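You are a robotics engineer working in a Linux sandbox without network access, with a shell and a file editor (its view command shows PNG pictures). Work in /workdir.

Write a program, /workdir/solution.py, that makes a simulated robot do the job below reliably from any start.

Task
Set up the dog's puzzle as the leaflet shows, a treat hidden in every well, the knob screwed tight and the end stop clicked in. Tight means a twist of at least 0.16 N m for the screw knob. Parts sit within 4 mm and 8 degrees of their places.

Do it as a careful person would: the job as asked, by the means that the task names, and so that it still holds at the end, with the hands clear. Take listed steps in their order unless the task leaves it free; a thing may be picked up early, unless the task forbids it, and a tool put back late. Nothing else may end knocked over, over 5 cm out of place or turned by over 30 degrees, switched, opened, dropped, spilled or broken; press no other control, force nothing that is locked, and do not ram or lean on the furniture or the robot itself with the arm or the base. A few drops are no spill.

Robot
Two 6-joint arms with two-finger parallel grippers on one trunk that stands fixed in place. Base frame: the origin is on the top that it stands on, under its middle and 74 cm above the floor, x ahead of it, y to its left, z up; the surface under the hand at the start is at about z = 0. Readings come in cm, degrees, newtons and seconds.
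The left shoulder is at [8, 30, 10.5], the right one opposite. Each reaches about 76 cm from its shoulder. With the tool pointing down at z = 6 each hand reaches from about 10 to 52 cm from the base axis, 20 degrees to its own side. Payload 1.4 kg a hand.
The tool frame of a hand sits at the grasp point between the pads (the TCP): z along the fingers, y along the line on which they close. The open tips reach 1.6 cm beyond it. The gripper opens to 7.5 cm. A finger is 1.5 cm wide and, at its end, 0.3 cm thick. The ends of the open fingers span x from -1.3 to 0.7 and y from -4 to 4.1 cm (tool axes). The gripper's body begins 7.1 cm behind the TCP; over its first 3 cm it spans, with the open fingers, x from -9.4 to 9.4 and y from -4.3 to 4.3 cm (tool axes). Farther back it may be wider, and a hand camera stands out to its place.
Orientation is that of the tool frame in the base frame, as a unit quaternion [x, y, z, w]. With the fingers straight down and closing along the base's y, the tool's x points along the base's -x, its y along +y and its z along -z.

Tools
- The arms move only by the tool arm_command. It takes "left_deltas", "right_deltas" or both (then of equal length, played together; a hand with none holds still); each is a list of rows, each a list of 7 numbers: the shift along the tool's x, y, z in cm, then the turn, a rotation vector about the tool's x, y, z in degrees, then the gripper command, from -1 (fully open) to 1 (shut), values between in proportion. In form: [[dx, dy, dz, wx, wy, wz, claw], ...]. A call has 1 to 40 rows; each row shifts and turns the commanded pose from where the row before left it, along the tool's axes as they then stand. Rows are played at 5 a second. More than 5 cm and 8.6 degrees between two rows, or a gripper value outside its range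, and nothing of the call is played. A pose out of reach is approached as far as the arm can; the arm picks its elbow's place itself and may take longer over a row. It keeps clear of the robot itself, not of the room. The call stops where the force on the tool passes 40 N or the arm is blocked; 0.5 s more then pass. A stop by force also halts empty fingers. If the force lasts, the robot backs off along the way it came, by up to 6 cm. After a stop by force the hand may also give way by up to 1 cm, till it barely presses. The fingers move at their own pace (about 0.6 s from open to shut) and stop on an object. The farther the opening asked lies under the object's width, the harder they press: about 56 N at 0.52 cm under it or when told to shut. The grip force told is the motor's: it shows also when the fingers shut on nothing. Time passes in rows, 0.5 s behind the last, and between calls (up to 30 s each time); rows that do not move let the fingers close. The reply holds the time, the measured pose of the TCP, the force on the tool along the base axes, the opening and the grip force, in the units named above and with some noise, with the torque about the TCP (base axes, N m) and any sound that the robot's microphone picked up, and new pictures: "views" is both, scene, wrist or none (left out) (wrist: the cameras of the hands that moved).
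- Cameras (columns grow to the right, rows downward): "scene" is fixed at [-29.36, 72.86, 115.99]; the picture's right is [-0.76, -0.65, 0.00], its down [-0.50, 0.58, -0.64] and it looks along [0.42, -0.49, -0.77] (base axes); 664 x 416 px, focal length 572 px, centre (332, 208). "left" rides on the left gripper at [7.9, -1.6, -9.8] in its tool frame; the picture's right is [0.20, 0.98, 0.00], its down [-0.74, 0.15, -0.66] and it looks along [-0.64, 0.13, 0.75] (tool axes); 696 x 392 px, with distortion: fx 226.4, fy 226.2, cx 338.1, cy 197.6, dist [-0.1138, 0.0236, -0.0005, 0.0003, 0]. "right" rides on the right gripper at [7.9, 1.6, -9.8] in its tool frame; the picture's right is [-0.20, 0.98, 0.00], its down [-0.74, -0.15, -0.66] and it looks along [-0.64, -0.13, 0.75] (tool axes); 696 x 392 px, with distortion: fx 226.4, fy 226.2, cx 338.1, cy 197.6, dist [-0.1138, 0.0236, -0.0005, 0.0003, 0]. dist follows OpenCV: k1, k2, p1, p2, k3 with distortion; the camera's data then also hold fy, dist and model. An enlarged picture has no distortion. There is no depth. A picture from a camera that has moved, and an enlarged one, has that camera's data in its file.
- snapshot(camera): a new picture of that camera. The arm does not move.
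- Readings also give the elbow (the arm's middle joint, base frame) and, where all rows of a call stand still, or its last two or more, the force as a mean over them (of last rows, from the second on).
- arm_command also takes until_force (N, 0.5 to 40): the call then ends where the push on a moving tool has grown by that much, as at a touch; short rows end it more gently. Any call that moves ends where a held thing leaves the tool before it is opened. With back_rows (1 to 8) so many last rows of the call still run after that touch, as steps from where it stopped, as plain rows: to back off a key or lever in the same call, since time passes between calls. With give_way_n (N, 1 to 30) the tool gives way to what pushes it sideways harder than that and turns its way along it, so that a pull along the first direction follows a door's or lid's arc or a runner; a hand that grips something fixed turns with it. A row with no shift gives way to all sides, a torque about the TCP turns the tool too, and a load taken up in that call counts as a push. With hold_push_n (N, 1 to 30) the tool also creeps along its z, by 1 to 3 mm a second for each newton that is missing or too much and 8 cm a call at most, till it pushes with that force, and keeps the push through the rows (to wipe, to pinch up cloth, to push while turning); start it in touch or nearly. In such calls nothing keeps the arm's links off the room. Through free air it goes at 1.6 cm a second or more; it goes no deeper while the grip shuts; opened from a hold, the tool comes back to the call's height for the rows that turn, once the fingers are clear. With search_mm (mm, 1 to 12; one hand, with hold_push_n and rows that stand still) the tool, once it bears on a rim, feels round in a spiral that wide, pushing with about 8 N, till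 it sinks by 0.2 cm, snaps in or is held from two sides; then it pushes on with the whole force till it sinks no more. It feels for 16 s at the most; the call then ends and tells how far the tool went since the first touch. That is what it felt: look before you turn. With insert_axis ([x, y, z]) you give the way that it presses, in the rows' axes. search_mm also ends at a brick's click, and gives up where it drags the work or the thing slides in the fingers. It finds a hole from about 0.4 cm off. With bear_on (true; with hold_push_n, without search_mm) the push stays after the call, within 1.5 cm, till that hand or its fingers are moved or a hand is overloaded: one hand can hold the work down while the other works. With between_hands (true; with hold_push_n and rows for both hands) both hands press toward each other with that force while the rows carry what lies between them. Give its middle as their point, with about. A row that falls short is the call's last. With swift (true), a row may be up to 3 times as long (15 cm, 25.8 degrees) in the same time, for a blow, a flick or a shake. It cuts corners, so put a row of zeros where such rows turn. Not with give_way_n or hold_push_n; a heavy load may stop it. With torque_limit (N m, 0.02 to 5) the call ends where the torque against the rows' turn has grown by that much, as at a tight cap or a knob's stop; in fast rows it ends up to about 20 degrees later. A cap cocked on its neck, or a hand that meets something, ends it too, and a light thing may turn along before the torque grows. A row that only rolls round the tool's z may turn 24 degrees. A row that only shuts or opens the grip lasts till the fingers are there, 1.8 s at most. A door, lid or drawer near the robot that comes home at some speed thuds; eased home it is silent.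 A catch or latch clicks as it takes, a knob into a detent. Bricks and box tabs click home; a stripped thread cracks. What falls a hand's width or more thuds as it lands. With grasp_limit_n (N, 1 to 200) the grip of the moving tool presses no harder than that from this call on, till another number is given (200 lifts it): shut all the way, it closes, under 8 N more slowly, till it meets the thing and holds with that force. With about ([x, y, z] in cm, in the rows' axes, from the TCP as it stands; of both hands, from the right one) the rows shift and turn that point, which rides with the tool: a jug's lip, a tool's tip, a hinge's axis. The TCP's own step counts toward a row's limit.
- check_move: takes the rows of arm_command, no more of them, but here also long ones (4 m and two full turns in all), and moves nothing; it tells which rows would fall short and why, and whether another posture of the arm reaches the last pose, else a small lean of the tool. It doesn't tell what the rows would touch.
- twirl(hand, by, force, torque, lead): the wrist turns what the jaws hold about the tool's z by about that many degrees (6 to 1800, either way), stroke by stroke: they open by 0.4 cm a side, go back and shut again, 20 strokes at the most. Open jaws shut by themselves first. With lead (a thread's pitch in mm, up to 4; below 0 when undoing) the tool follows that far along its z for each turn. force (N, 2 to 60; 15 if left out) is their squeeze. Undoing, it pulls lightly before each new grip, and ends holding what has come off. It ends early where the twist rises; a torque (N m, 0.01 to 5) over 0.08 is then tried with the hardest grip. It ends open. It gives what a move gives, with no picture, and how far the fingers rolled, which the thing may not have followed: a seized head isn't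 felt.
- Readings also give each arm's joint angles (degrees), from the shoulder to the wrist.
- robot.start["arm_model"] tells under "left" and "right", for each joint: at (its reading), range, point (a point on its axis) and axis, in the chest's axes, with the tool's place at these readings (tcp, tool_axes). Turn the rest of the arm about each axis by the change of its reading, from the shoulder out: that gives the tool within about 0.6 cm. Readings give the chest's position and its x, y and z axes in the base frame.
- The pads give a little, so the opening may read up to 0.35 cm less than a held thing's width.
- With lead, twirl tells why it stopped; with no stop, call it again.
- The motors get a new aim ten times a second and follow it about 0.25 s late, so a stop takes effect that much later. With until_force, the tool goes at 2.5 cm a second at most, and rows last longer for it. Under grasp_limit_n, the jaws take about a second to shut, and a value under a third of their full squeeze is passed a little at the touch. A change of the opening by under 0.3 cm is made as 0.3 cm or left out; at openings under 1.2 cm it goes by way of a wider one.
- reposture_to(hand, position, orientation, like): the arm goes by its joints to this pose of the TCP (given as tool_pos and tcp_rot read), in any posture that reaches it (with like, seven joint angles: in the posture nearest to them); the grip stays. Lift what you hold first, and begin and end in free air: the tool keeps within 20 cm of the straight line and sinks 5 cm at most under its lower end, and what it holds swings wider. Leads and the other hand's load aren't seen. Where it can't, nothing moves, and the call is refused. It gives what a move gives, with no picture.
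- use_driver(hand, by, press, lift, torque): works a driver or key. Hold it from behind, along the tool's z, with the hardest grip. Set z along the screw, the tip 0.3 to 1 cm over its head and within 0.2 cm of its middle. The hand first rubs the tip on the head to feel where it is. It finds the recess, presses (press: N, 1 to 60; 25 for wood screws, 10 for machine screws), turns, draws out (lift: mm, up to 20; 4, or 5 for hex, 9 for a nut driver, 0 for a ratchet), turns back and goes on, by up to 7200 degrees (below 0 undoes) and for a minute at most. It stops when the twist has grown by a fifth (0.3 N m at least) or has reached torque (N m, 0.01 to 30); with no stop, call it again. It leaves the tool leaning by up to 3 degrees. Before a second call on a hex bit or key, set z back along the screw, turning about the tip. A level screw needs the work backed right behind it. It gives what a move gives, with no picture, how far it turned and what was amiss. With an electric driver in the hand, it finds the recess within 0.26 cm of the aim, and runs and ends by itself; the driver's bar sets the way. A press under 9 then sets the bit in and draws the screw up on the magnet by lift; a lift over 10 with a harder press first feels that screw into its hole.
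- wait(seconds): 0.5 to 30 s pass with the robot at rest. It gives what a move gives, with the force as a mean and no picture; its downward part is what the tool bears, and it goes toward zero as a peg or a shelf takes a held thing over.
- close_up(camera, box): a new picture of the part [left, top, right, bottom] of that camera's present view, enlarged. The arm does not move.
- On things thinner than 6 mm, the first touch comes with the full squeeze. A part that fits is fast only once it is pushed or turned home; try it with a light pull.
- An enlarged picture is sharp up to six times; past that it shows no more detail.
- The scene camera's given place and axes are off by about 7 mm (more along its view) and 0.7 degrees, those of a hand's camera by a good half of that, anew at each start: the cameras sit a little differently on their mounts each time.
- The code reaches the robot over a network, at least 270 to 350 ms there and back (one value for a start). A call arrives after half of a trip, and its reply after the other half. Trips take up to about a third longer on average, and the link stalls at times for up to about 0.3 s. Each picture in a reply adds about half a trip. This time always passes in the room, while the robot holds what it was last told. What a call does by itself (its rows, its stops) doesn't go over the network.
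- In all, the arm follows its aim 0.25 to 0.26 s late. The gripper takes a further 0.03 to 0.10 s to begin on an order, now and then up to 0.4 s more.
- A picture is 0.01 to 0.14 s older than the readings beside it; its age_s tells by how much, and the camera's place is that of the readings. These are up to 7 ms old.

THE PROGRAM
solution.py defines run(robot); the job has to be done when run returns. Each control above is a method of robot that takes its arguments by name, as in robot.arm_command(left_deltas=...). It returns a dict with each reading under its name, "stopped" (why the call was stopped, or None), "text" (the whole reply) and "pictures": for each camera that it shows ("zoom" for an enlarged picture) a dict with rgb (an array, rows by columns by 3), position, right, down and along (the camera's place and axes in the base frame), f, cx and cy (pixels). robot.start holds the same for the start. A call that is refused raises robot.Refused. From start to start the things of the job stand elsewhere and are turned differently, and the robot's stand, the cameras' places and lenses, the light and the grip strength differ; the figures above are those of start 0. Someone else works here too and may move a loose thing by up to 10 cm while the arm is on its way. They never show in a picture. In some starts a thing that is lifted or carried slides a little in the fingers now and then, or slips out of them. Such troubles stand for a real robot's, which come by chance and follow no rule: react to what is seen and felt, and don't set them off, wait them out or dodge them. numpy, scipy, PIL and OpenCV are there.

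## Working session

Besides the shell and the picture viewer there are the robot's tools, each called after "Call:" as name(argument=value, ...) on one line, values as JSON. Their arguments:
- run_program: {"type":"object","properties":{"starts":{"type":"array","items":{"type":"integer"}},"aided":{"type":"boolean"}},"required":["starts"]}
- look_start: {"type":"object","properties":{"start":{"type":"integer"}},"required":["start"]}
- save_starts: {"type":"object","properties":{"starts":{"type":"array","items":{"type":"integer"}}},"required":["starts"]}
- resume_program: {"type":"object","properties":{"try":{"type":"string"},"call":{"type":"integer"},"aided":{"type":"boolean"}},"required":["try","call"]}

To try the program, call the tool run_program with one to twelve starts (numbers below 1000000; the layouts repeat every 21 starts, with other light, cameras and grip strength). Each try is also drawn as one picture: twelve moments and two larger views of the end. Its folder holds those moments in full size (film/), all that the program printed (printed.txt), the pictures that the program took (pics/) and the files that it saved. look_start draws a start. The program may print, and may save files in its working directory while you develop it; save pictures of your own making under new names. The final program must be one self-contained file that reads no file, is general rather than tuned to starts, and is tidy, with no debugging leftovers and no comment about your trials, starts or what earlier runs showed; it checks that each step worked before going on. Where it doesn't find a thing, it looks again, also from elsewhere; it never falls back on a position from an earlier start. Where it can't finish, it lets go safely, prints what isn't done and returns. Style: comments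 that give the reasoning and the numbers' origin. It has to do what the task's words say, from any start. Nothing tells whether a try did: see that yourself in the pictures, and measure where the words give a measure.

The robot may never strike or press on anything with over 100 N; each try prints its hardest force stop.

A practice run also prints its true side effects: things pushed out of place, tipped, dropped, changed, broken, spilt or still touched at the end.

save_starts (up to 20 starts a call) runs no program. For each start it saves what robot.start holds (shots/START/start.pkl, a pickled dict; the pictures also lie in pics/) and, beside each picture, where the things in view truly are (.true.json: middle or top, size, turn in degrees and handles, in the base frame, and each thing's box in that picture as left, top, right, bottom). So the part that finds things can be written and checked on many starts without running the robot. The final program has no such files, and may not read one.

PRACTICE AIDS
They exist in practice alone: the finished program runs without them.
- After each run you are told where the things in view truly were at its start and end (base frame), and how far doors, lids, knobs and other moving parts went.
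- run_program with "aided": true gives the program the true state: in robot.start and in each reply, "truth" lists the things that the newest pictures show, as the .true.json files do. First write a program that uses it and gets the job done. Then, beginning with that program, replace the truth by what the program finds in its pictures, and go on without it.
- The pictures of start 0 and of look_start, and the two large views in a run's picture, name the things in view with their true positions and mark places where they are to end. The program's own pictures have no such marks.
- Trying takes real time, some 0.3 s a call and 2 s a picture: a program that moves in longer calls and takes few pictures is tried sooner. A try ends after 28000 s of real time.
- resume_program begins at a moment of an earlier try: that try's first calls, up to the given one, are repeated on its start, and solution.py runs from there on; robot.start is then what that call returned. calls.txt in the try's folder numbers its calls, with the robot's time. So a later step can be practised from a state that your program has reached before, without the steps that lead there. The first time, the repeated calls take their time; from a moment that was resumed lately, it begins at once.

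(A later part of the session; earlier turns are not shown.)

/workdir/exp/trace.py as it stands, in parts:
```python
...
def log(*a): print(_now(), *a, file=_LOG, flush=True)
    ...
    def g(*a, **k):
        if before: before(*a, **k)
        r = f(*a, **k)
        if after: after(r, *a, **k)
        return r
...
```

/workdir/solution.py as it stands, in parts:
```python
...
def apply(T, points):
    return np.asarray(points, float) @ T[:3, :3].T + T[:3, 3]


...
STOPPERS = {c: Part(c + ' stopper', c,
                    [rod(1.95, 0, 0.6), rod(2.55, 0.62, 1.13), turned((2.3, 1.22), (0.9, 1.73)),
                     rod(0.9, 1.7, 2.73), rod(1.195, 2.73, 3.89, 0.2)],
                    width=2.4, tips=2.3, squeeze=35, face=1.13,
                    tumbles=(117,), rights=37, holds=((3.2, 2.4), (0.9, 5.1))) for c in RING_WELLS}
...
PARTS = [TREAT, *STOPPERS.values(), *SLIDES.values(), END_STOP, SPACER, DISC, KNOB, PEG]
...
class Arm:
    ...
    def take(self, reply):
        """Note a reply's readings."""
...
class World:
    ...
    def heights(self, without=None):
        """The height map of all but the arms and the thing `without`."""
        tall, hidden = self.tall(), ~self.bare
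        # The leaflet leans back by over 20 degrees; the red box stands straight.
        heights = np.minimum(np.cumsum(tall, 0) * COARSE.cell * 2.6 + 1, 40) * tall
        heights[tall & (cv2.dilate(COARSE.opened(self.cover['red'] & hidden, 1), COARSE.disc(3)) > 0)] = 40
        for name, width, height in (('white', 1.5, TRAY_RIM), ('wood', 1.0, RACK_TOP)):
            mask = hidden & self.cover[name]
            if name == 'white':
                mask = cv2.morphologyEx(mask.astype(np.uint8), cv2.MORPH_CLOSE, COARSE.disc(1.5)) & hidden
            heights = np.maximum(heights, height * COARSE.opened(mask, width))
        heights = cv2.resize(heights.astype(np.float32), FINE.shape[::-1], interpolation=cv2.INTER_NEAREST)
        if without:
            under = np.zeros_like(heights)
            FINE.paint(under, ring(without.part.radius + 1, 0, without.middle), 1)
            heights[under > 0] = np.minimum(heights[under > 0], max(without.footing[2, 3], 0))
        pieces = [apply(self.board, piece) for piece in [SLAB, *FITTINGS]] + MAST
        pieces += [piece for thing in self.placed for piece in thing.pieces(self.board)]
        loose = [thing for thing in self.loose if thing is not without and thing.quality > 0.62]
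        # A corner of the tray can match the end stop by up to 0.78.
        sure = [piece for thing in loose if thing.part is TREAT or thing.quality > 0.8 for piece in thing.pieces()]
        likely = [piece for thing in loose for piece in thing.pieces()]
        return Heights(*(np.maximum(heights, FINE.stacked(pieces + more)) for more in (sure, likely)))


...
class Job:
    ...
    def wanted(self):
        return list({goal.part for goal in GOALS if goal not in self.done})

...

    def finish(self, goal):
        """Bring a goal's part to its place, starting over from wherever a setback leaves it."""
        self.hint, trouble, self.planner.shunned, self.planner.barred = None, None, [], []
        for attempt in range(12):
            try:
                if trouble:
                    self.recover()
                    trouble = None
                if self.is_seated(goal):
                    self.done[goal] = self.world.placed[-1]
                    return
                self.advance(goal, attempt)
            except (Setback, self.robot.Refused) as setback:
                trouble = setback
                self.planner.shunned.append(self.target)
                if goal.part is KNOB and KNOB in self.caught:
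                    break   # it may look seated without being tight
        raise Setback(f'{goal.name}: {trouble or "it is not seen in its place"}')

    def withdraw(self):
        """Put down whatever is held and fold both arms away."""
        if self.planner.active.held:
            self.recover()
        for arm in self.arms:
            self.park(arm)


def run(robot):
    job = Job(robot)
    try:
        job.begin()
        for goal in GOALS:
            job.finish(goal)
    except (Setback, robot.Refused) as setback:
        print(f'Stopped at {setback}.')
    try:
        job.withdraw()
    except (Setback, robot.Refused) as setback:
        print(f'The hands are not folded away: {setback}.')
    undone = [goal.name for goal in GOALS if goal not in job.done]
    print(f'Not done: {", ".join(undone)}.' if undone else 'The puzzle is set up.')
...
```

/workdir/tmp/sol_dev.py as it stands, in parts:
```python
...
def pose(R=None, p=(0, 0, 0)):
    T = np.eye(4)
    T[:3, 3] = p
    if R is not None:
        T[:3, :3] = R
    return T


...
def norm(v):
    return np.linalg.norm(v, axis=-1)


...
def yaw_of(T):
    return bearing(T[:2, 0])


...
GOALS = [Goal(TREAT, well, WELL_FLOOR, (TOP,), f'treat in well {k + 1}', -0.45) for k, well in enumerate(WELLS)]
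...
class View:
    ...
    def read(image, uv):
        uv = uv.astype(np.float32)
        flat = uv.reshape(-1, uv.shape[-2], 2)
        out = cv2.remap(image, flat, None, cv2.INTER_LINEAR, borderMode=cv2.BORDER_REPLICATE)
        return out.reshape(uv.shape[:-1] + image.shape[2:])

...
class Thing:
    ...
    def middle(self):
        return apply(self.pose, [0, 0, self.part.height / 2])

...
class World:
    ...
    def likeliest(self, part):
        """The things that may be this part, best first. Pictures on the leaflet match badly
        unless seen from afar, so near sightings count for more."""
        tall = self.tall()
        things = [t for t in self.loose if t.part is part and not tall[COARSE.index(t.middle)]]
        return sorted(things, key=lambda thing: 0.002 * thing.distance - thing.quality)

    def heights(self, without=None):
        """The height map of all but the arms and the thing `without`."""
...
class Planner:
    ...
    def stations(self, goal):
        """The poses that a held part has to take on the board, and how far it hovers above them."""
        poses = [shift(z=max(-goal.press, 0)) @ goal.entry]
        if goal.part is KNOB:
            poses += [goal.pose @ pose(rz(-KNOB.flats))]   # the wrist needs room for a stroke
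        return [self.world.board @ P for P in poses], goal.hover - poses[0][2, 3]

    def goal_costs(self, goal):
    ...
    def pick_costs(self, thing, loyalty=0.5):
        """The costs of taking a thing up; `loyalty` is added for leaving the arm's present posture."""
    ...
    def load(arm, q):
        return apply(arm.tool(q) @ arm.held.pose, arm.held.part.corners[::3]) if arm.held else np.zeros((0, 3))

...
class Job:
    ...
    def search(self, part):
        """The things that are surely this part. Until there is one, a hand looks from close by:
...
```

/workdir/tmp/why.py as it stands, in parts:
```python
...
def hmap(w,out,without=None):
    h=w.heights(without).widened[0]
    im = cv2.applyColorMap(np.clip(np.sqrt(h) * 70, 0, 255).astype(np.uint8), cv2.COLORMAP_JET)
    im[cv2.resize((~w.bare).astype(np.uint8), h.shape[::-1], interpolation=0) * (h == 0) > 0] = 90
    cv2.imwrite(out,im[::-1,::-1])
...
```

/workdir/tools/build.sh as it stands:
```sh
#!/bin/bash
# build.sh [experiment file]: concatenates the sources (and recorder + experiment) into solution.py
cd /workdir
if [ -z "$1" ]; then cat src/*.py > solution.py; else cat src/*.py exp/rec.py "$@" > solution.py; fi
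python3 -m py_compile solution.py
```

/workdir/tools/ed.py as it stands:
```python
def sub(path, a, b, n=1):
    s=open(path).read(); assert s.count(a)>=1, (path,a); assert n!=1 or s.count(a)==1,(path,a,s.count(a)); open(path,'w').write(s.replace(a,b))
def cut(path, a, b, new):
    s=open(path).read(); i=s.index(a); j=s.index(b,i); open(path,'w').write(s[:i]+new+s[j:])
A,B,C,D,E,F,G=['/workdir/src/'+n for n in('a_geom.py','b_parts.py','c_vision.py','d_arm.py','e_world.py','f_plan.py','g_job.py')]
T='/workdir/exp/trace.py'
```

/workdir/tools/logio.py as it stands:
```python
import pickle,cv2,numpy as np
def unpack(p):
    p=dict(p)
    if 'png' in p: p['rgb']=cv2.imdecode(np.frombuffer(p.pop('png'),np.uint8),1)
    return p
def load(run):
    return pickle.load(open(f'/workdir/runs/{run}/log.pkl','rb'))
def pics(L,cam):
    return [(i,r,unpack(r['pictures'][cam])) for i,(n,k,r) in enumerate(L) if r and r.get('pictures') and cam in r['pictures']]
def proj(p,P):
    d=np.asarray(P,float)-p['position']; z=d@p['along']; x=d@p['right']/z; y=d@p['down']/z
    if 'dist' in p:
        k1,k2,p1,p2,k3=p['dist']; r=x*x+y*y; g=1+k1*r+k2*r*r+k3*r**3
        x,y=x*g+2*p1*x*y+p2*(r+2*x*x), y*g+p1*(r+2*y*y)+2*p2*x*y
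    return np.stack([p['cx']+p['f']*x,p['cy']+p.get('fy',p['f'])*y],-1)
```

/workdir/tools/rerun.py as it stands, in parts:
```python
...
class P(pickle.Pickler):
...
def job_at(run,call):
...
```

View /workdir/runs/022_start34/film.png

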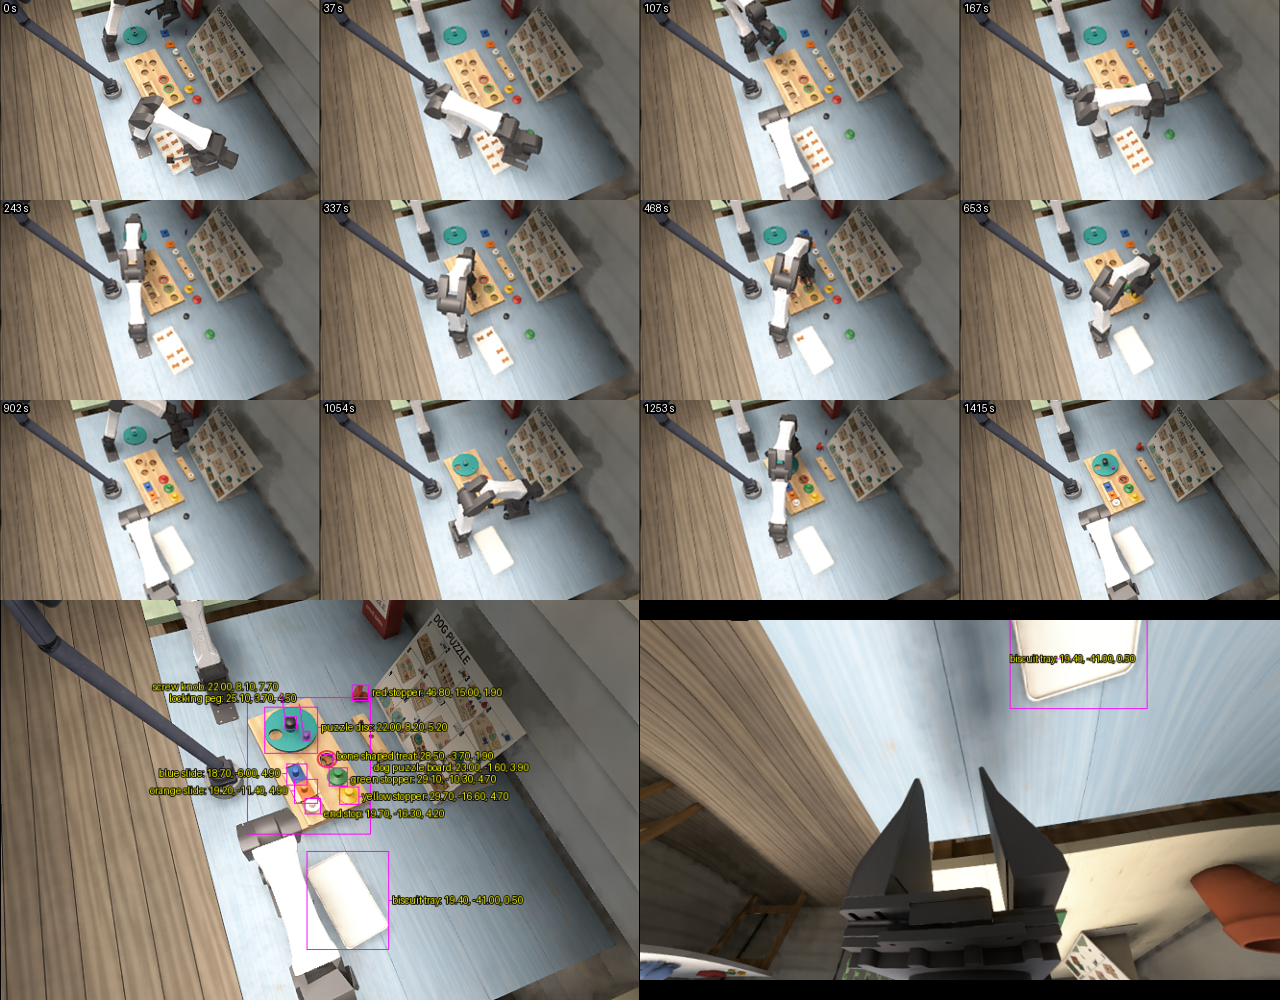

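```bash
cd /workdir; cat > tools/moved.py <<'E'
"""moved.py RUN NAME: when a thing's true place changed"""
from dev import *
L=[e for e in load(sys.argv[1]) if e[0]!='note']; last=None; seen=0
for i,(n,k,r) in enumerate(L):
    for t in (r or {}).get('truth') or []:
        if sys.argv[2] in t['name'] and 'centre' in t:
            c=np.array(t['centre'])
            if last is None or norm(c-last)>0.15: print(i,'(last seen %d)'%seen,r.get('time'),c,t['yaw'],t['tilt'])
            last=c; seen=i
E
PYTHONPATH=tools:tmp:$PYTHONPATH python3 tools/moved.py 022_start34 "red stopper"; awk '/GOAL spacer/,0' runs/022_start34/dbg.txt | grep -v "update\|blend" | cut -c1-200 | head -90
```

```text
0 (last seen 0) 0.0 [ 41.5 -20.8   2. ] -9.0 0
225 (last seen 224) 564.7 [ 41.5 -20.8   5. ] -9.0 0
226 (last seen 225) 568.5 [28.6 -4.1  7.1] 23.0 0
229 (last seen 228) 571.1 [28.6 -4.   5.9] 23.0 0
230 (last seen 229) 572.4 [28.5 -4.   5.6] 23.0 0
232 (last seen 231) 575.0 [28.6 -3.8  5.8] 23.0 0
233 (last seen 232) 578.3 [28.5 -4.   5.1] 23.0 10
237 (last seen 236) 585.7 [28.4 -4.1  4.7] 22.0 0
474 (last seen 473) 1079.5 [38.  10.6  3. ] 23.0 75
475 (last seen 474) 1088.3 [46.8 15.   1.9] -126.0 116
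[408 927] GOAL spacer ring
[408 927]   plan spacer ring [44.2 -6.7  2. ] tilt 0 ('right', 'cost 1.5 lean 12') None
[411 947]     see_board None
[412 947]     measure #50 spacer ring 170/170 step [-0.16 -0.02  0.11  0.03 -0.02  0.  ] z 2.11 vs truth (array([-0.12, -0.53,  0.06]), 0, 0)
[412 947]   plan spacer ring [44.2 -6.7  2. ] tilt 0 ('right', 'cost 1.1 lean 12') None
[415 953]     align [ 0.03 -0.05  0.07]
[417 957]     grip (0, 25) gap 3.02 force 21.8
[421 964]     measure #51 spacer ring 102/129 step [-0.17 -0.06 -0.03 -0.15  0.4  -0.01] z 9.48 vs truth (array([-0.09, -0.21,  0.03]), 0, 1)
[423 968]     align [-0.04  0.01  0.02]
[424 970]     sink to 7.00 got 6.84 off [-0.03  0.04] F [-0. -2. -0.] gap 3.02
[424 970]     RIM spacer ring 7.9 missed 0 IN [-0.04 -0.02]
[425 971]     align [-0.03 -0.01 -0.06]
[426 973]     sink to 5.72 got 5.82 off [ 0.   -0.14] F [ 0. -1.  0.] gap 2.99
[426 973]     RIM spacer ring 6.62 missed 0 IN [ 0.14 -0.01]
[427 976]     sink to 3.00 got 3.32 off [-0.01 -0.  ] F [1. 0. 2.] gap 2.99
[427 976]     release at [-9.73 -0.02  3.32] [1. 0. 2.]
[429 979]     grip (3.89,) gap 3.9 force 0.1
[432 981]     measure #52 spacer ring 117/125 step [-0.03 -0.03  0.02 -0.01  0.03 -0.  ] z 3.32 vs truth (array([-0.05, -0.19, -0.03]), 0, 0)
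[432 981]     SEAT spacer ring 117/125 [0.03 0.03 0.02 0.01 0.02 0.  ] filled 0.15342668 disc 0.12 of 32
[432 981]     shows_seated True
[432 981] GOAL disc
[432 981]   plan disc [25.2 34.7 -0. ] tilt 0 ('left', 'cost 1.4 lean 0') None
[436 996]     measure #53 disc 186/190 step [-0.05  0.01  0.02 -0.04 -0.02  4.49] z 0.02 vs truth (array([ 0.34, -0.13,  0.02]), -0.5, 0)
[436 996]   plan disc [23.9 34.7  0. ] tilt 0 ('left', 'cost 4.5 lean -0') None
[439 1001]     measure #54 disc 205/206 step [ 0.01  0.03  0.04 -0.07  0.05  4.54] z 0.04 vs truth (array([ 0.34, -0.14,  0.04]), -0.5, 0)
[439 1001]   plan disc [24.  34.6  0. ] tilt 0 ('left', 'cost 2.1 lean -0') None
[440 1004]     align [-0.03 -0.06 -0.04]
[442 1008]     grip (0, 35) gap 2.94 force 34.8
[446 1019]     see_board None
[446 1019]     measure #55 disc 178/190 step [ 0.01 -0.01 -0.01  0.01  0.1   0.4 ] z 9.24 vs truth (array([ 0.  , -0.17,  0.04]), -0.7, 1)
[449 1024]     align [ 0.03 -0.03  0.07]
[450 1026]     sink to 7.00 got 7.15 off [ 0.02 -0.01] F [-0. -1.  0.] gap 2.94
[450 1026]     RIM disc 7.9 missed 0 IN [0.01 0.02]
[451 1027]     align [ 0.01 -0.    0.17]
[452 1029]     sink to 5.72 got 5.86 off [0.02 0.  ] F [-0.  0.  0.] gap 2.94
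[452 1029]     RIM disc 6.62 missed 0 IN [-0.    0.02]
[453 1032]     sink to 3.50 got 3.81 off [ 0.06 -0.01] F [ 0. -1.  4.] gap 2.94
[453 1032]     release at [-9.78  0.06  3.81] [ 0. -1.  4.]
[455 1035]     grip (3.84,) gap 3.85 force 0.1
[458 1036]     measure #56 disc 182/195 step [ 0.01  0.05 -0.06 -0.03  0.05  0.03] z 3.74 vs truth (array([-0.04, -0.22, -0.06]), -0.9, 0)
[458 1036]     SEAT disc 182/195 [0.03 0.04 0.03 0.02 0.03 0.03] filled 0.9133029 disc 1.00 of 32
[458 1036]     shows_seated True
[458 1036] GOAL screw knob
[458 1036]   plan screw knob [ 31.8 -27.9   0. ] tilt 0 ('right', 'cost 2.7 lean 0') None
[461 1051]     see_board None
[462 1051]     measure #57 screw knob 120/133 step [-0.   -0.03 -0.06 -0.02  0.02 -5.45] z -0.06 vs truth None
[462 1051]     measure #58 screw knob 120/133 step [ -0.01  -0.03  -0.06  -0.02   0.02 -17.42] z -0.06 vs truth None
[462 1051]     measure #59 screw knob 122/133 step [-0.01 -0.02 -0.06 -0.01  0.03  6.54] z -0.06 vs truth None
[462 1051]   plan screw knob [ 31.9 -28.   -0. ] tilt 0 ('right', 'cost 3.1 lean 0') None
[463 1054]     align [-0.03  0.   -0.09]
[465 1059]     grip (0, 15) gap 3.15 force 15.9
[470 1072]     see_board None
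[470 1072]     measure #60 screw knob 69/73 step [ 0.01 -0.02 -0.03  0.18  0.25 -0.05] z 9.56 vs truth None
[473 1078]     align [-0.01 -0.04 -0.03]
[474 1080]     sink to 7.00 got 7.39 off [ 0.03 -0.13] F [0. 4. 5.] gap 3.15
[474 1080]     RIM screw knob 7.9 missed 0 IN [0.13 0.01]
[475 1088]     stroke total 215 foot 7.32 tool [-9.98 -0.24  9.1 ] lag 0.4 T [-0.21, 0.03, 0.06] F [2. 4. 3.] gap 3.15 False
[476 1090]     grip (4.05,) gap 4.03 force 0.0
[478 1098]     align [ 0.04  0.02 -0.22]
[479 1100]     grip (0, 15) gap 3.15 force 15.4
[480 1111]     stroke total 431 foot 7.24 tool [-9.95 -0.26  9.  ] lag 0.6 T [-0.19, -0.04, 0.09] F [4. 6. 1.] gap 3.15 False
[481 1112]     grip (4.05,) gap 4.03 force 0.1
[483 1121]     align [-0.    0.01  0.01]
[484 1123]     grip (0, 15) gap 3.15 force 10.0
[485 1131]     stroke total 647 foot 7.17 tool [-9.91 -0.19  9.07] lag 0.7 T [-0.05, 0.01, 0.09] F [2. 4. 1.] gap 3.15 False
[486 1133]     grip (4.05,) gap 4.06 force 0.0
[488 1141]     align [0.04 0.06 0.07]
[489 1143]     grip (0, 15) gap 3.15 force 14.9
[490 1155]     stroke total 863 foot 7.09 tool [-9.91 -0.22  9.08] lag 0.5 T [-0.22, 0.12, 0.07] F [3. 4. 1.] gap 3.15 False
[491 1156]     grip (4.05,) gap 4.03 force 0.0
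[494 1166]     align [-0.01 -0.04 -0.07]
[495 1168]     grip (0, 15) gap 3.15 force 15.2
[496 1180]     stroke total 1079 foot 7.02 tool [-9.91 -0.18  8.93] lag 0.9 T [-0.25, 0.12, 0.08] F [3. 4. 3.] gap 3.15 False
[497 1182]     grip (4.05,) gap 4.03 force 0.0
[500 1192]     align [ 0.02 -0.06  0.2 ]
[501 1193]     grip (0, 15) gap 3.12 force 15.0
[502 1202]     stroke total 1295 foot 6.94 tool [-9.92 -0.23  9.17] lag 0.7 T [-0.15, 0.08, 0.08] F [2. 2. 2.] gap 3.12 False
[503 1204]     grip (4.05,) gap 4.03 force 0.1
[505 1212]     align [-0.03  0.   -0.  ]
[506 1214]     grip (0, 15) gap 3.15 force 15.4
[507 1226]     stroke total 1511 foot 6.87 tool [-9.91 -0.22  8.81] lag 0.6 T [-0.18, 0.05, 0.06] F [5. 6. 2.] gap 3.15 False
[508 1228]     grip (4.05,) gap 4.03 force 0.1
[510 1236]     align [ 0.06 -0.02  0.04]
[511 1238]     grip (0, 15) gap 3.15 force 14.7
[513 1258]     stroke total 1727 foot 6.79 tool [-9.97 -0.27  8.73] lag 0.9 T [-0.26, 0.08, 0.12] F [3. 5. 1.] gap 3.15 False
[514 1260]     grip (4.05,) gap 4.03 force 0.0
[516 1268]     align [ 0.04 -0.05  0.09]
[517 1270]     grip (0, 15) gap 3.12 force 14.3
[519 1290]     stroke total 1943 foot 6.72 tool [-9.91 -0.17  8.82] lag 1.3 T [0.07, -0.1, 0.07] F [3. 4. 2.] gap 3.12 False
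[520 1291]     grip (4.05,) gap 4.03 force 0.0
```

```bash
cd /workdir; cat > tmp/t36.py <<'E'
from dev import *
L=[e for e in load('022_start34') if e[0]!='note']
for i in list(range(231,241))+list(range(466,477)):
    n,k,r=L[i]
    tr={t['name'][:7]:(t['centre'],t['yaw'],t['tilt']) for t in r.get('truth') or [] if 'centre' in t and any(s in t['name'] for s in ('red','board'))}
    tt=[(t['centre'],t['tilt']) for t in r.get('truth') or [] if 'treat' in t['name'] and norm(np.array(t['centre'][:2])-[28.5,-4])<2]
    print(i,n,r.get('time'),tr,tt,r.get('heard'),r.get('right_tool_pos'),r.get('left_tool_pos'),r.get('right_elbow'))
E
PYTHONPATH=tools:tmp:$PYTHONPATH python3 tmp/t36.py; ls runs/022_start34/film runs/022_start34/pics | head -20
```

```text
231 arm_command 573.7 {'dog puz': ([23.0, -1.6, 3.9], -84.0, 0), 'red sto': ([28.5, -4.0, 5.7], 23.0, 0)} [([28.5, -4.0, 1.9], 0)] None [27.97, -3.37, 7.65] [5.95, 53.6, 14.99] [14.4, -20.2, 34.51]
232 arm_command 575.0 {'dog puz': ([23.0, -1.6, 3.9], -84.0, 0), 'red sto': ([28.6, -3.8, 5.8], 23.0, 0)} [([28.5, -4.0, 1.9], 0)] None [28.15, -3.21, 7.68] [5.95, 53.6, 14.99] [14.39, -20.08, 34.49]
233 arm_command 578.3 {'dog puz': ([23.0, -1.6, 3.9], -84.0, 0), 'red sto': ([28.5, -4.0, 5.1], 23.0, 10)} [([28.5, -4.0, 1.9], 0)] None [27.89, -3.46, 6.78] [5.96, 53.6, 14.99] [14.19, -20.4, 34.7]
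234 arm_command 581.0 {'dog puz': ([23.0, -1.6, 3.9], -84.0, 0), 'red sto': ([28.5, -4.0, 5.1], 23.0, 10)} [([28.5, -4.0, 1.9], 0)] None [27.88, -3.47, 6.78] [5.96, 53.6, 14.99] [14.09, -20.49, 34.71]
235 arm_command 582.9 {'dog puz': ([23.0, -1.6, 3.9], -84.0, 0), 'red sto': ([28.5, -4.0, 5.0], 23.0, 9)} [([28.5, -4.0, 1.9], 0)] None [27.89, -3.52, 6.71] [5.96, 53.6, 14.99] [14.09, -20.49, 34.71]
236 arm_command 584.1 {'dog puz': ([23.0, -1.6, 3.9], -84.0, 0), 'red sto': ([28.5, -4.0, 5.0], 23.0, 9)} [([28.5, -4.0, 1.9], 0)] None [27.9, -3.53, 6.85] [5.96, 53.6, 14.99] [14.1, -20.6, 34.81]
237 arm_command 585.7 {'dog puz': ([23.0, -1.6, 3.9], -84.0, 0), 'red sto': ([28.4, -4.1, 4.7], 22.0, 0)} [([28.5, -4.0, 1.9], 0)] None [27.84, -3.6, 6.64] [5.96, 53.6, 14.99] [14.1, -20.6, 34.81]
238 arm_command 587.4 {'dog puz': ([23.0, -1.6, 3.9], -84.0, 0), 'red sto': ([28.4, -4.1, 4.7], 22.0, 0)} [([28.5, -4.0, 1.9], 0)] None [27.94, -3.68, 9.92] [5.96, 53.6, 14.99] [14.01, -20.7, 34.81]
239 snapshot None {'dog puz': ([23.0, -1.6, 3.9], -84.0, 0), 'red sto': ([28.4, -4.1, 4.7], 22.0, 0)} [([28.5, -4.0, 1.9], 0)] None None None None
240 close_up None {'dog puz': ([23.0, -1.6, 3.9], -84.0, 0), 'red sto': ([28.4, -4.1, 4.7], 22.0, 0)} [([28.5, -4.0, 1.9], 0)] None None None None
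466 arm_command 1060.8 {'dog puz': ([23.0, -1.6, 3.9], -84.0, 0), 'red sto': ([28.4, -4.1, 4.7], 22.0, 0)} [([28.5, -4.0, 1.9], 0)] None [32.15, -27.53, 5.07] [6.06, 54.01, 14.86] [12.0, -29.71, 36.62]
467 arm_command 1069.9 {'dog puz': ([23.0, -1.6, 3.9], -84.0, 0), 'red sto': ([28.4, -4.1, 4.7], 22.0, 0)} [([28.5, -4.0, 1.9], 0)] None [25.96, 4.38, 11.59] [6.04, 54.03, 14.89] [11.69, -17.69, 34.2]
468 arm_command 1072.2 {'dog puz': ([23.0, -1.6, 3.9], -84.0, 0), 'red sto': ([28.4, -4.1, 4.7], 22.0, 0)} [([28.5, -4.0, 1.9], 0)] None [21.23, 8.83, 11.92] [6.04, 54.03, 14.9] [10.2, -15.9, 33.71]
469 snapshot None {'dog puz': ([23.0, -1.6, 3.9], -84.0, 0), 'red sto': ([28.4, -4.1, 4.7], 22.0, 0)} [([28.5, -4.0, 1.9], 0)] None None None None
470 close_up None {'dog puz': ([23.0, -1.6, 3.9], -84.0, 0), 'red sto': ([28.4, -4.1, 4.7], 22.0, 0)} [([28.5, -4.0, 1.9], 0)] None None None None
471 arm_command 1074.8 {'dog puz': ([23.0, -1.6, 3.9], -84.0, 0), 'red sto': ([28.4, -4.1, 4.7], 22.0, 0)} [([28.5, -4.0, 1.9], 0)] None [21.28, 9.05, 10.73] [6.04, 54.04, 14.9] [10.2, -15.91, 33.58]
472 arm_command 1076.1 {'dog puz': ([23.0, -1.6, 3.9], -84.0, 0), 'red sto': ([28.4, -4.1, 4.7], 22.0, 0)} [([28.5, -4.0, 1.9], 0)] None [21.37, 9.05, 10.57] [6.04, 54.04, 14.9] [10.21, -15.81, 33.59]
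473 arm_command 1077.5 {'dog puz': ([23.0, -1.6, 3.9], -84.0, 0), 'red sto': ([28.4, -4.1, 4.7], 22.0, 0)} [([28.5, -4.0, 1.9], 0)] None [21.35, 9.06, 10.57] [6.04, 54.04, 14.91] [10.21, -15.81, 33.59]
474 arm_command 1079.5 {'dog puz': ([23.0, -1.6, 3.9], -84.0, 0), 'red sto': ([38.0, 10.6, 3.0], 23.0, 75)} [([28.6, -3.7, 1.9], 0)] None [21.38, 8.99, 9.73] [6.04, 54.04, 14.91] [10.21, -15.81, 33.59]
475 arm_command 1088.3 {'dog puz': ([23.0, -1.6, 3.9], -84.0, 0), 'red sto': ([46.8, 15.0, 1.9], -126.0, 116)} [([28.6, -3.7, 1.9], 0)] None [21.11, 9.04, 9.95] [6.03, 53.95, 14.93] [12.62, -17.7, 33.99]
476 arm_command 1089.8 {'dog puz': ([23.0, -1.6, 3.9], -84.0, 0), 'red sto': ([46.8, 15.0, 1.9], -126.0, 116)} [([28.6, -3.7, 1.9], 0)] None [21.1, 9.04, 9.95] [6.03, 53.96, 14.93] [12.62, -17.7, 33.99]
runs/022_start34/film:
00_0s.png
01_37s.png
02_107s.png
03_167s.png
04_243s.png
05_337s.png
06_468s.png
07_653s.png
08_902s.png
09_1054s.png
10_1253s.png
11_1415s.png

runs/022_start34/pics:
000_left.json
000_left.png
000_right.json
000_right.png
000_scene.json
```

```bash
cd /workdir; cat > tmp/t37.py <<'E'
from dev import *
import re,glob,os
for d in sorted(glob.glob('runs/02[02]_*')+glob.glob('runs/019_*')):
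    run=os.path.basename(d)
    if not os.path.exists(d+'/log.pkl'): continue
    txt=open(d+'/dbg.txt').read()
    L=[e for e in load(run) if e[0]!='note']; out=[]
    for c in ('red','green','yellow'):
        m=re.search(r'GOAL %s stopper(.*?)GOAL'%c,txt,re.S)
        if not m: continue
        def tr(i):
            for t in L[i][2].get('truth') or []:
                if c+' stopper' in t['name']: return '%.1f/%d'%(t['centre'][2],t['tilt'])
        rim=re.findall(r'\[(\d+) \d+\]\s+RIM.*missed (\d+).* IN',m[1]); pr=re.findall(r'\[(\d+) \d+\]\s+press',m[1]); got=re.findall(r'got (\S+)',m[1])
        if rim and pr: out.append('m%s got %s %s > %s > %s'%(rim[-1][1],got[-2],tr(int(rim[-1][0])),tr(int(pr[-1])),tr(int(pr[-1])+3)))
    print(run,' | '.join(out),flush=True)
E
PYTHONPATH=tools:tmp:$PYTHONPATH python3 tmp/t37.py
```

```text
019_start0 m0 got 2.43 4.7/1 > 4.7/0 > 4.7/0 | m0 got 2.55 4.7/0 > 4.7/0 > 4.7/0 | m0 got 2.55 4.7/0 > 4.7/0 > 4.7/0
019_start12 m0 got 2.51 4.7/0 > 4.7/0 > 4.7/0 | m0 got 2.56 4.7/0 > 4.7/0 > 4.7/0 | m0 got 2.52 4.7/0 > 4.7/0 > 4.7/0
019_start13 
019_start3 m0 got 2.55 4.7/0 > 4.7/0 > 4.7/0 | m0 got 2.53 4.7/0 > 4.7/0 > 4.7/0 | m0 got 2.50 4.7/0 > 4.7/0 > 4.7/0
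019_start4 m0 got 2.52 4.7/0 > 4.7/0 > 4.7/0 | m0 got 2.52 4.7/0 > 4.7/0 > 4.7/0 | m0 got 2.51 4.7/0 > 4.7/0 > 4.7/0
019_start7 m0 got 2.52 4.7/0 > 4.7/0 > 4.7/0 | m0 got 2.57 4.7/0 > 4.7/0 > 4.7/0 | m0 got 2.49 4.7/0 > 4.7/0 > 4.7/0
019_start8 m0 got 2.55 4.7/0 > 4.7/0 > 4.7/0 | m0 got 2.60 4.7/0 > 4.7/0 > 4.7/0 | m0 got 2.56 4.7/0 > 4.7/0 > 4.7/0
019_start9 m0 got 2.56 4.7/0 > 4.7/0 > 4.7/0 | m0 got 2.82 5.0/8 > 5.0/7 > 4.7/0 | m0 got 2.61 4.8/1 > 4.7/1 > 4.7/1
020_start12 m0 got 2.49 4.7/0 > 4.7/0 > 4.7/0 | m0 got 2.57 4.7/0 > 4.7/0 > 4.7/0 | m0 got 2.81 5.0/9 > 5.0/7 > 4.7/0
020_start13 m0 got 2.59 4.7/0 > 4.7/0 > 4.7/0 | m0 got 2.61 4.7/0 > 4.7/0 > 4.7/0 | m0 got 2.60 4.7/0 > 4.7/0 > 4.7/0
020_start14 m0 got 2.51 4.7/0 > 4.7/0 > 4.7/0 | m0 got 2.57 4.8/1 > 4.7/1 > 4.7/1 | m0 got 2.44 4.7/0 > 4.7/0 > 4.7/0
020_start15 m0 got 2.49 4.7/0 > 4.7/0 > 4.7/0 | m0 got 2.59 4.7/0 > 4.7/0 > 4.7/0 | m0 got 2.72 4.8/5 > 4.7/0 > 4.7/0
020_start16 m1 got 2.51 4.7/0 > 4.7/0 > 4.7/0 | m0 got 2.65 4.7/2 > 4.7/2 > 4.7/2 | m1 got 2.49 4.7/0 > 4.7/0 > 4.7/0
020_start17 m0 got 2.34 4.7/0 > 4.7/0 > 4.7/0 | m0 got 2.55 4.7/0 > 4.7/0 > 4.7/0 | m0 got 2.63 5.0/7 > 5.0/7 > 4.7/0
020_start19 m0 got 2.71 4.8/1 > 4.7/0 > 4.7/0 | m0 got 2.44 4.7/0 > 4.7/0 > 4.7/0 | m0 got 2.47 4.7/0 > 4.7/0 > 4.7/0
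020_start3 m0 got 2.53 4.7/0 > 4.7/0 > 4.7/0 | m0 got 2.49 4.7/0 > 4.7/0 > 4.7/0 | m0 got 2.51 4.7/0 > 4.7/0 > 4.7/0
020_start7 m0 got 2.53 4.7/0 > 4.7/0 > 4.7/0 | m0 got 2.55 4.7/0 > 4.7/0 > 4.7/0 | m0 got 2.54 4.7/0 > 4.7/0 > 4.7/0
022_start14 m0 got 2.47 4.7/0 > 4.7/0 > 4.7/0 | m0 got 2.57 4.8/1 > 4.8/1 > 4.8/1 | m0 got 2.43 4.7/0 > 4.7/0 > 4.7/0
022_start15 m0 got 2.53 4.7/0 > 4.7/0 > 4.7/0 | m0 got 2.56 4.7/0 > 4.7/0 > 4.7/0 | m0 got 2.64 4.7/1 > 4.7/0 > 4.7/0
022_start16 m0 got 2.53 4.7/0 > 4.7/0 > 4.7/0 | m0 got 2.61 4.7/1 > 4.7/0 > 4.7/0 | m0 got 2.59 4.7/0 > 4.7/0 > 4.7/0
022_start18 m0 got 2.52 4.7/0 > 4.7/0 > 4.7/0 | m0 got 2.54 4.7/0 > 4.7/0 > 4.7/0 | m0 got 2.62 4.7/0 > 4.7/0 > 4.7/0
022_start33 m0 got 2.58 4.7/0 > 4.7/0 > 4.7/0 | m0 got 2.46 4.7/0 > 4.7/0 > 4.7/0 | m0 got 2.55 4.7/0 > 4.7/0 > 4.7/0
022_start34 m0 got 2.86 5.1/10 > 5.0/9 > 4.7/0 | m0 got 2.55 4.7/0 > 4.7/0 > 4.7/0 | m0 got 2.54 4.7/0 > 4.7/0 > 4.7/0
```

```bash
cd /workdir; ls -la exp tools; cat exp/rec.py; grep -l "resume\|pickle" exp/*.py; tail -5 runs/022_start34/calls.txt | cut -c1-200; cat runs/016_start13/calls.txt | head -5 | cut -c1-200
```

```text
exp:
total 84
drwxr-xr-x  2 agent agent 4096 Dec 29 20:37 .
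drwxr-xr-x 11 agent agent 4096 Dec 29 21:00 ..
-rw-r--r--  1 agent agent 2156 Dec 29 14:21 bench1.py
-rw-r--r--  1 agent agent 1040 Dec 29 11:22 e1.py
-rw-r--r--  1 agent agent 1459 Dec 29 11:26 e2.py
-rw-r--r--  1 agent agent 3214 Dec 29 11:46 e3.py
-rw-r--r--  1 agent agent 1632 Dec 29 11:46 e3run.py
-rw-r--r--  1 agent agent 3027 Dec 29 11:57 e4run.py
-rw-r--r--  1 agent agent 1572 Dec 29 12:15 e5run.py
-rw-r--r--  1 agent agent  478 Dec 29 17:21 e6.py
-rw-r--r--  1 agent agent 2388 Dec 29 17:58 e7.py
-rw-r--r--  1 agent agent 1005 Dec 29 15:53 guard.py
-rw-r--r--  1 agent agent 3605 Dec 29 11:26 kin0.py
-rw-r--r--  1 agent agent   36 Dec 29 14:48 only.py
-rw-r--r--  1 agent agent   51 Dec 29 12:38 only_begin.py
-rw-r--r--  1 agent agent 1729 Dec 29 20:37 probe.py
-rw-r--r--  1 agent agent  839 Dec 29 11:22 rec.py
-rw-r--r--  1 agent agent  191 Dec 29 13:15 some.py
-rw-r--r--  1 agent agent 7693 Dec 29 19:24 trace.py
-rw-r--r--  1 agent agent   32 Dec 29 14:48 which.py

tools:
total 40
drwxr-xr-x  2 agent agent 4096 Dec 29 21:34 .
drwxr-xr-x 11 agent agent 4096 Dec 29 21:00 ..
-rwxr-xr-x  1 agent agent  259 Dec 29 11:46 build.sh
-rw-r--r--  1 agent agent 1464 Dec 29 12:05 dev.py
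-rw-r--r--  1 agent agent  445 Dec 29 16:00 ed.py
-rw-r--r--  1 agent agent  711 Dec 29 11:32 logio.py
-rw-r--r--  1 agent agent  707 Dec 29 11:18 mont.py
-rw-r--r--  1 agent agent  453 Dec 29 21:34 moved.py
-rw-r--r--  1 agent agent 2627 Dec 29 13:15 replay.py
-rw-r--r--  1 agent agent 1589 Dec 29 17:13 rerun.py
import pickle, cv2
class Rec:
    """development only: records every call and reply"""
    def __init__(s, robot):
        s.r = robot; s.start = robot.start; s.Refused = robot.Refused; s.log = [('start', {}, s._pack(robot.start))]
    def _pack(s, r):
        if not isinstance(r, dict): return r
        d = dict(r)
        if d.get('pictures'):
            d['pictures'] = {k: {**{a: b for a, b in p.items() if a != 'rgb'}, 'png': cv2.imencode('.png', p['rgb'])[1].tobytes()} for k, p in d['pictures'].items()}
        return d
    def __getattr__(s, n):
        f = getattr(s.r, n)
        def g(**k):
            r = f(**k); s.log.append((n, k, s._pack(r))); return r
        return g
    def note(s, tag, **k):
        s.log.append(('note', dict(k, tag=tag), None))
    def save(s):
        pickle.dump(s.log, open('log.pkl', 'wb'))
exp/guard.py
exp/probe.py
exp/rec.py
568 1404.5 s arm_command
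569 1406.2 s arm_command
570 1406.6 s snapshot
571 1407.3 s close_up
572 1414.9 s arm_commandcat: runs/016_start13/calls.txt: No such file or directory
```

```bash
cd /workdir; cp -r src /tmp/src_run022; cat > tmp/t38.py <<'E'
from rerun import *
from t27 import why
from why import hmap
job=job_at('022_start14',369); w=job.world; pl=job.planner
goal=GOALS[12]; t=w.likeliest(goal.part)[0]; print(t.pose[:3,3],yaw_of(t.pose),t.quality)
print('pick',pl.pick_costs(t).min(),'place',pl.goal_costs(goal).min())
poses,rise=pl.stations(goal); h=w.heights(); print(poses[0][:3,3])
print([(u.part.name,u.middle.round(0),round(u.quality,2)) for u in w.loose])
hmap(w,'/workdir/tmp/m1.png',t)
E
PYTHONPATH=tools:tmp:$PYTHONPATH timeout 560 python3 tmp/t38.py
```

```text
ended Stop() 370
[42.588 46.899 -0.02 ] 24.000000000000004 0.55
pick inf place 0.03766638188951647
[17.334 -5.24   3.3  ]
[('screw knob', array([-0., -8.,  1.]), np.float64(0.93)), ('treat', array([42., 45.,  1.]), np.float64(0.67)), ('treat', array([40., 47.,  1.]), np.float64(0.69)), ('screw knob', array([19., 50.,  2.]), np.float64(0.59)), ('screw knob', array([31., 19.,  5.]), np.float64(0.72)), ('spacer ring', array([39., -7.,  2.]), np.float64(0.93)), ('end stop', array([41., -1.,  3.]), np.float64(0.82)), ('screw knob', array([ 47., -20.,   2.]), np.float64(0.86)), ('disc', array([23., 45.,  1.]), np.float64(0.95)), ('locking peg', array([53., 32.,  2.]), np.float64(0.93)), ('orange slide', array([43., 47.,  2.]), 0.55)]
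```

```bash
cd /workdir; (PYTHONPATH=tools:tmp:$PYTHONPATH timeout 900 python3 tools/rerun.py 022_start34 571 > tmp/r34.txt 2>&1 &) ; sleep 15; awk '/GOAL end stop/,/GOAL spacer/' runs/022_start16/dbg.txt | grep -v "update\|blend\|see_board" | cut -c1-190 | head -70;  awk '/GOAL orange/,/GOAL end stop/' runs/022_start16/dbg.txt | grep -v "update\|blend\|see_board" | cut -c1-190 | head -30
```

```text
[329 748] GOAL end stop
[329 748]   plan end stop [ 7.4 21.3  0.4] tilt 39 ('left', 'cost 6.0 lean -9') None
[331 753] SETBACK it isn't where it was
[331 753]   recover left 3.62 None
[334 758]     grip (3.62,) gap 3.62 force 0.1
[334 758]   viewpoint [ 8.63 20.89] left
[336 761]   viewpoint [23.23 -3.04] left
[338 766]   viewpoint [18.37  1.74] left
[340 770]   viewpoint [48.88 30.36] left
[342 775]   plan end stop [47.5 30.6  0.4] tilt 39 ('left', 'cost 38.3 lean 36') (array([33., 50.]), 39)
[345 780]     measure #43 end stop 131/170 step [-0.14  0.21 -0.15  2.98  3.69  4.53] z 0.46 vs truth None
[345 780]   plan end stop [47.3 30.6  0.4] tilt 42 ('left', 'cost 36.6 lean 36') (array([33., 50.]), 39)
[346 785]     align [-0.04  0.08 -0.04]
[349 790]     grip (0, 45) gap 1.68 force 43.1
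[352 796]     measure #44 end stop 43/123 step [ -0.    -0.63   0.32 -10.17   0.04   0.03] z 1.91 vs truth None
[352 796] SETBACK it doesn't show in the fingers
[353 798]     align [0.09 0.06 0.06]
[354 800]     sink to 0.24 got 0.39 off [ 0.03 -0.02] F [-1. -0.  4.] gap 1.68
[354 800]     release at [-25.8    2.84   0.39] [-1. -0.  4.]
[356 802]     grip (2.58,) gap 2.58 force 0.1
[357 804]   plan end stop [33.  50.   0.4] tilt 39 ('left', 'cost 4.8 lean -9') None
[360 808]     measure #45 end stop 171/172 step [ 0.11 -0.19  0.01 -0.13 -0.28 -0.34] z 0.29 vs truth None
[360 808]   plan end stop [33.1 50.1  0.4] tilt 39 ('left', 'cost 4.5 lean -9') None
[361 812]     align [0.06 0.02 0.17]
[363 815]     grip (0, 45) gap 1.68 force 43.0
[367 823]     measure #46 end stop 126/138 step [ 0.02 -0.09 -0.12  0.1  -0.24  0.01] z 5.27 vs truth None
[368 825]     align [ 0.04 -0.03  0.  ]
[369 827]     sink to 2.40 got 2.42 off [ 0.09 -0.05] F [ 2. -1.  4.] gap 1.68
[369 827]     RIM end stop 3.3 missed 0 IN [0.05 0.09]
[370 829]     sink to 1.95 got 2.38 off [ 0.06 -0.09] F [-1.  1.  7.] gap 1.68
[371 832]     FOLLOW {'rest': 3, 'free': False} tool [13.71 -4.93  6.09] [ 0. -0. 15.] 
[371 832]     press 14 F [ 0. -0. 15.] moved [-0.29  0.2  -0.19] None
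[372 834]     FOLLOW {'rest': 3, 'free': False} tool [13.58 -5.26  5.69] [ 1. -1. 19.] 
[372 834]     press 21 F [ 1. -1. 19.] moved [-0.61  0.35 -0.59] None
[373 837]     SAID {'heard': 'snap'} 
[373 837]     FOLLOW {'rest': 3, 'free': False} tool [13.55 -5.34  5.52] [ 1. -2. 22.] 
[373 837]     press 27 F [ 1. -2. 22.] moved [-0.64  0.43 -0.76] None
[373 837]     release at [13.92 -5.39  1.62] [ 1. -2. 22.]
[375 840]     SAID {'left hand out of reach, approached as far as the arm can': "row 1 (row 1: the arm can't take that pose from this posture; short by 0.0 cm and 4.0 degrees)"} 
[375 840]     grip (2.58,) gap 2.58 force 0.1
[378 842]     measure #47 end stop 119/161 step [ 0.11  0.02 -0.08  0.21 -0.11 -0.  ] z 2.17 vs truth None
[378 842]     SEAT end stop 119/161 [0.05 0.   0.03 0.14 0.07 0.  ] filled 0.32287407 disc 0.30 of 51
[378 842]     shows_seated True
[378 842] GOAL spacer ring
[300 695] GOAL orange slide
[300 695]   plan orange slide [40.7 51.3 -0. ] tilt 0 ('left', 'cost 0.8 lean 0') None
[303 702]     measure #39 orange slide 52/52 step [-0.12 -0.09 -0.16  0.02 -0.01  3.7 ] z -0.18 vs truth (array([-0.54, -0.28, -0.18]), -0.3, 0)
[303 702]     measure #40 orange slide 43/75 step [-0.26 -0.11 -0.19 -0.   -0.    3.67] z -0.21 vs truth (array([-0.26, -0.34, -0.21]), 89.7, 0)
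[303 702]   plan orange slide [40.6 51.2 -0. ] tilt 0 ('left', 'cost 0.8 lean 0') None
[305 706]     align [-0.04 -0.04 -0.18]
[307 710]     grip (0, 35) gap 1.66 force 34.6
[311 718]     measure #41 orange slide 125/126 step [ 0.04  0.05 -0.13  0.85 -0.81  0.12] z 5.63 vs truth (array([-0.57, -0.31, -0.07]), 0.3, 0)
[315 724]     align [-0.04 -0.08 -0.  ]
[316 726]     sink to 3.30 got 3.31 off [-0.02 -0.03] F [-0.  0.  2.] gap 1.66
[316 726]     RIM orange slide 4.2 missed 0 IN [ 0.03 -0.02]
[317 727]     sink to 3.00 got 3.29 off [-0.01 -0.04] F [ 0. -1.  4.] gap 1.66
[317 727]     release at [15.65 -4.72  3.29] [ 0. -1.  4.]
[319 730]     grip (2.56,) gap 2.56 force 0.1
[320 732]   pusher ('left', 90, 0)
[323 738]     align [-0.02 -0.04  0.1 ]
[324 743]     FOLLOW {'rest': 3, 'free': False} tool [10.63 -4.93  6.45] [ 2. -5.  1.] 
[327 748]     grip (5,) gap 4.96 force 0.0
[329 748]     measure #42 orange slide 17/17 step [-0.05 -0.    0.02  0.02  0.03  0.15] z 3.32 vs truth (array([-0.5 , -0.27,  0.02]), -0.1, 0)
[329 748]     SEAT orange slide 17/17 [0.05 0.   0.02 0.02 0.03 0.14] filled 0.6223815 disc 0.92 of 50
[329 748]     shows_seated True
[329 748] GOAL end stop
```

```bash
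cd /workdir; PYTHONPATH=tools:$PYTHONPATH python3 - <<'E'
from ed import *
sub(E,"""        if without:
            under = np.zeros_like(heights)
""","""        loose = [thing for thing in self.loose if thing.quality > 0.62]
        if without:
            loose = [thing for thing in loose if norm(thing.middle - without.middle) > without.part.radius]
            under = np.zeros_like(heights)
""")
sub(E,"""        loose = [thing for thing in self.loose if thing is not without and thing.quality > 0.62]
""","")
sub(E,'''"""The height map of all but the arms and the thing `without`."""''','''"""The height map of all but the arms, the thing `without` and what seems to lie in its place."""''')
cut(G,"    def finish(self, goal):","        for attempt in range(12):",'''    def finish(self, goal):
        """Bring a goal's part to its place, starting over from wherever a setback leaves it.
        One that was finished before is first looked for in its place."""
        self.hint = apply(self.world.board, goal.pose[:3, 3])[:2] if self.done.pop(goal, None) else None
        self.world.loose = [thing for thing in self.world.loose if thing.part in self.wanted()]
        trouble, self.planner.shunned, self.planner.barred = None, [], []
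''')
sub(G,"""        for goal in GOALS:
            job.finish(goal)
""","""        # Nothing locks the stoppers in their wells, so they are seen to once more at the end.
        for goal in GOALS + [goal for goal in GOALS if goal.part in STOPPERS.values()]:
            job.finish(goal)
""")
E
cat > exp/resume.py <<'E'

# ---- development only: go on from a pickled job ----
import io as _io
class _U(pickle.Unpickler):
    def find_class(s, m, n): return globals()[n] if m == 'sol_dev' else super().find_class(m, n)
    def persistent_load(s, k): return {'part': PARTS, 'goal': GOALS, 'robot': [_ST['R']]}[k[0]][k[1]]
def _run(R):
    import base64, zlib
    job = _ST['job'] = _U(_io.BytesIO(zlib.decompress(base64.b64decode(_JOB)))).load()
    for arm in job.arms:
        if arm.name + '_tool_pos' in R.start: arm.take(R.start)
    try:
        for goal in [g for g in GOALS if g not in job.done] + [goal for goal in GOALS if goal.part in STOPPERS.values()]: job.finish(goal)
    except Setback as s: print('stopped', s)
    job.withdraw(); print([g.name for g in GOALS if g not in job.done])
E
cat > tools/build_resume.sh <<'E'
#!/bin/bash
# build_resume.sh RUN CALL
cd /workdir
PYTHONPATH=tools:tmp:$PYTHONPATH python3 - $1 $2 <<'P'
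from rerun import *
import io,base64,zlib
job=job_at(sys.argv[1],int(sys.argv[2]))
for a in job.arms:
    a.lens.rgb=a.lens.rgb[:2,:2]; a.reply={k:v for k,v in a.reply.items() if k not in('pictures','truth')}; a.lens.__dict__.pop('free',None)
b=io.BytesIO(); P(b).dump(job)
open('/workdir/tmp/jobdata.py','w').write('_JOB=%r\n'%base64.b64encode(zlib.compress(b.getvalue())).decode())
P
tools/build.sh exp/trace.py tmp/jobdata.py exp/resume.py; ls -la solution.py
E
chmod +x tools/build_resume.sh; sleep 240; cat tmp/r34.txt; ls tmp/*.pkl
```

```text
tmp/bfit.pkl
tmp/cal.pkl
tmp/fing.pkl
tmp/job_015_start13_160.pkl
tmp/job_015_start4_109.pkl
tmp/job_015_start4_114.pkl
tmp/job_015_start7_199.pkl
tmp/job_015_start9_190.pkl
tmp/job_019_start13_181.pkl
tmp/job_019_start3_401.pkl
tmp/job_020_start14_472.pkl
tmp/job_020_start15_461.pkl
tmp/job_020_start16_411.pkl
tmp/job_022_start14_369.pkl
tmp/job_022_start34_571.pkl
```

```bash
cd /workdir; tools/build_resume.sh 022_start34 571
```

```text
-rw-r--r-- 1 agent agent 877488 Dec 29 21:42 solution.py
```

Call:
resume_program(try="runs/022_start34", call=571, aided=true)

```text
start 34: the program ran to its end; ended at 1408 s after 0 calls; force stops 0; side effects: none; picture: runs/023_start34/film.png
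truly, at the start (base frame, cm): dog puzzle board middle [23.0, -1.6, 3.9], turned -84.0 degrees; bone shaped treat middle [15.4, -34.2, 1.1], turned 7.0 degrees; bone shaped treat middle [16.1, -39.0, 1.1], turned 13.0 degrees; bone shaped treat middle [16.9, -43.8, 1.1], turned 5.0 degrees; bone shaped treat middle [17.7, -48.7, 1.1], turned 1.0 degrees; bone shaped treat middle [20.7, -33.3, 1.1], turned 17.0 degrees; bone shaped treat middle [21.5, -38.2, 1.1], turned 10.0 degrees; bone shaped treat middle [22.2, -43.0, 1.1], turned 12.0 degrees; bone shaped treat middle [23.0, -47.8, 1.1], turned 10.0 degrees; red stopper middle [41.5, -20.8, 2.0], turned -9.0 degrees; yellow stopper middle [40.0, -13.5, 2.0], turned -97.0 degrees; blue slide middle [42.4, 30.0, 1.6], turned -93.0 degrees; orange slide middle [42.1, 20.1, 1.6], turned -10.0 degrees; spacer ring middle [44.3, -6.2, 2.3], turned -85.0 degrees; puzzle disc middle [23.6, 34.8, 1.4], turned 173.0 degrees; locking peg middle [54.6, 24.5, 2.3], turned -124.0 degrees
truly, at the end (base frame, cm): dog puzzle board middle [23.0, -1.6, 3.9], turned -84.0 degrees; bone shaped treat middle [28.5, -3.7, 1.9], turned 104.0 degrees; red stopper middle [46.8, 15.0, 1.9], turned -126.0 degrees; green stopper middle [29.1, -10.3, 4.7], turned 174.0 degrees; yellow stopper middle [29.7, -16.6, 4.7], turned -110.0 degrees; blue slide middle [18.7, -6.0, 4.9], turned -84.0 degrees; orange slide middle [19.2, -11.4, 4.9], turned -84.0 degrees; puzzle disc middle [22.0, 8.2, 5.2], turned -84.0 degrees; locking peg middle [25.1, 3.7, 4.5], turned -174.0 degrees; screw knob middle [22.0, 8.1, 7.7], turned -139.0 degrees; end stop middle [19.7, -16.3, 4.2], turned -108.0 degrees; peg holder middle [43.7, -0.3, 1.2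], turned -85.0 degrees; biscuit tray middle [19.4, -41.0, 0.5], turned -82.0 degrees; leaflet middle [60.9, -5.0, 13.3], turned -90.0 degrees
                             ~~~~~~~~~~^^^^^^
  File "solution.py", line 2454, in g
    r = f(*a, **k)
  File "solution.py", line 2390, in finish
    except (Setback, self.robot.Refused) as setback:
                     ^^^^^^^^^^^^^^^^^^
AttributeError: 'NoneType' object has no attribute 'Refused'
```

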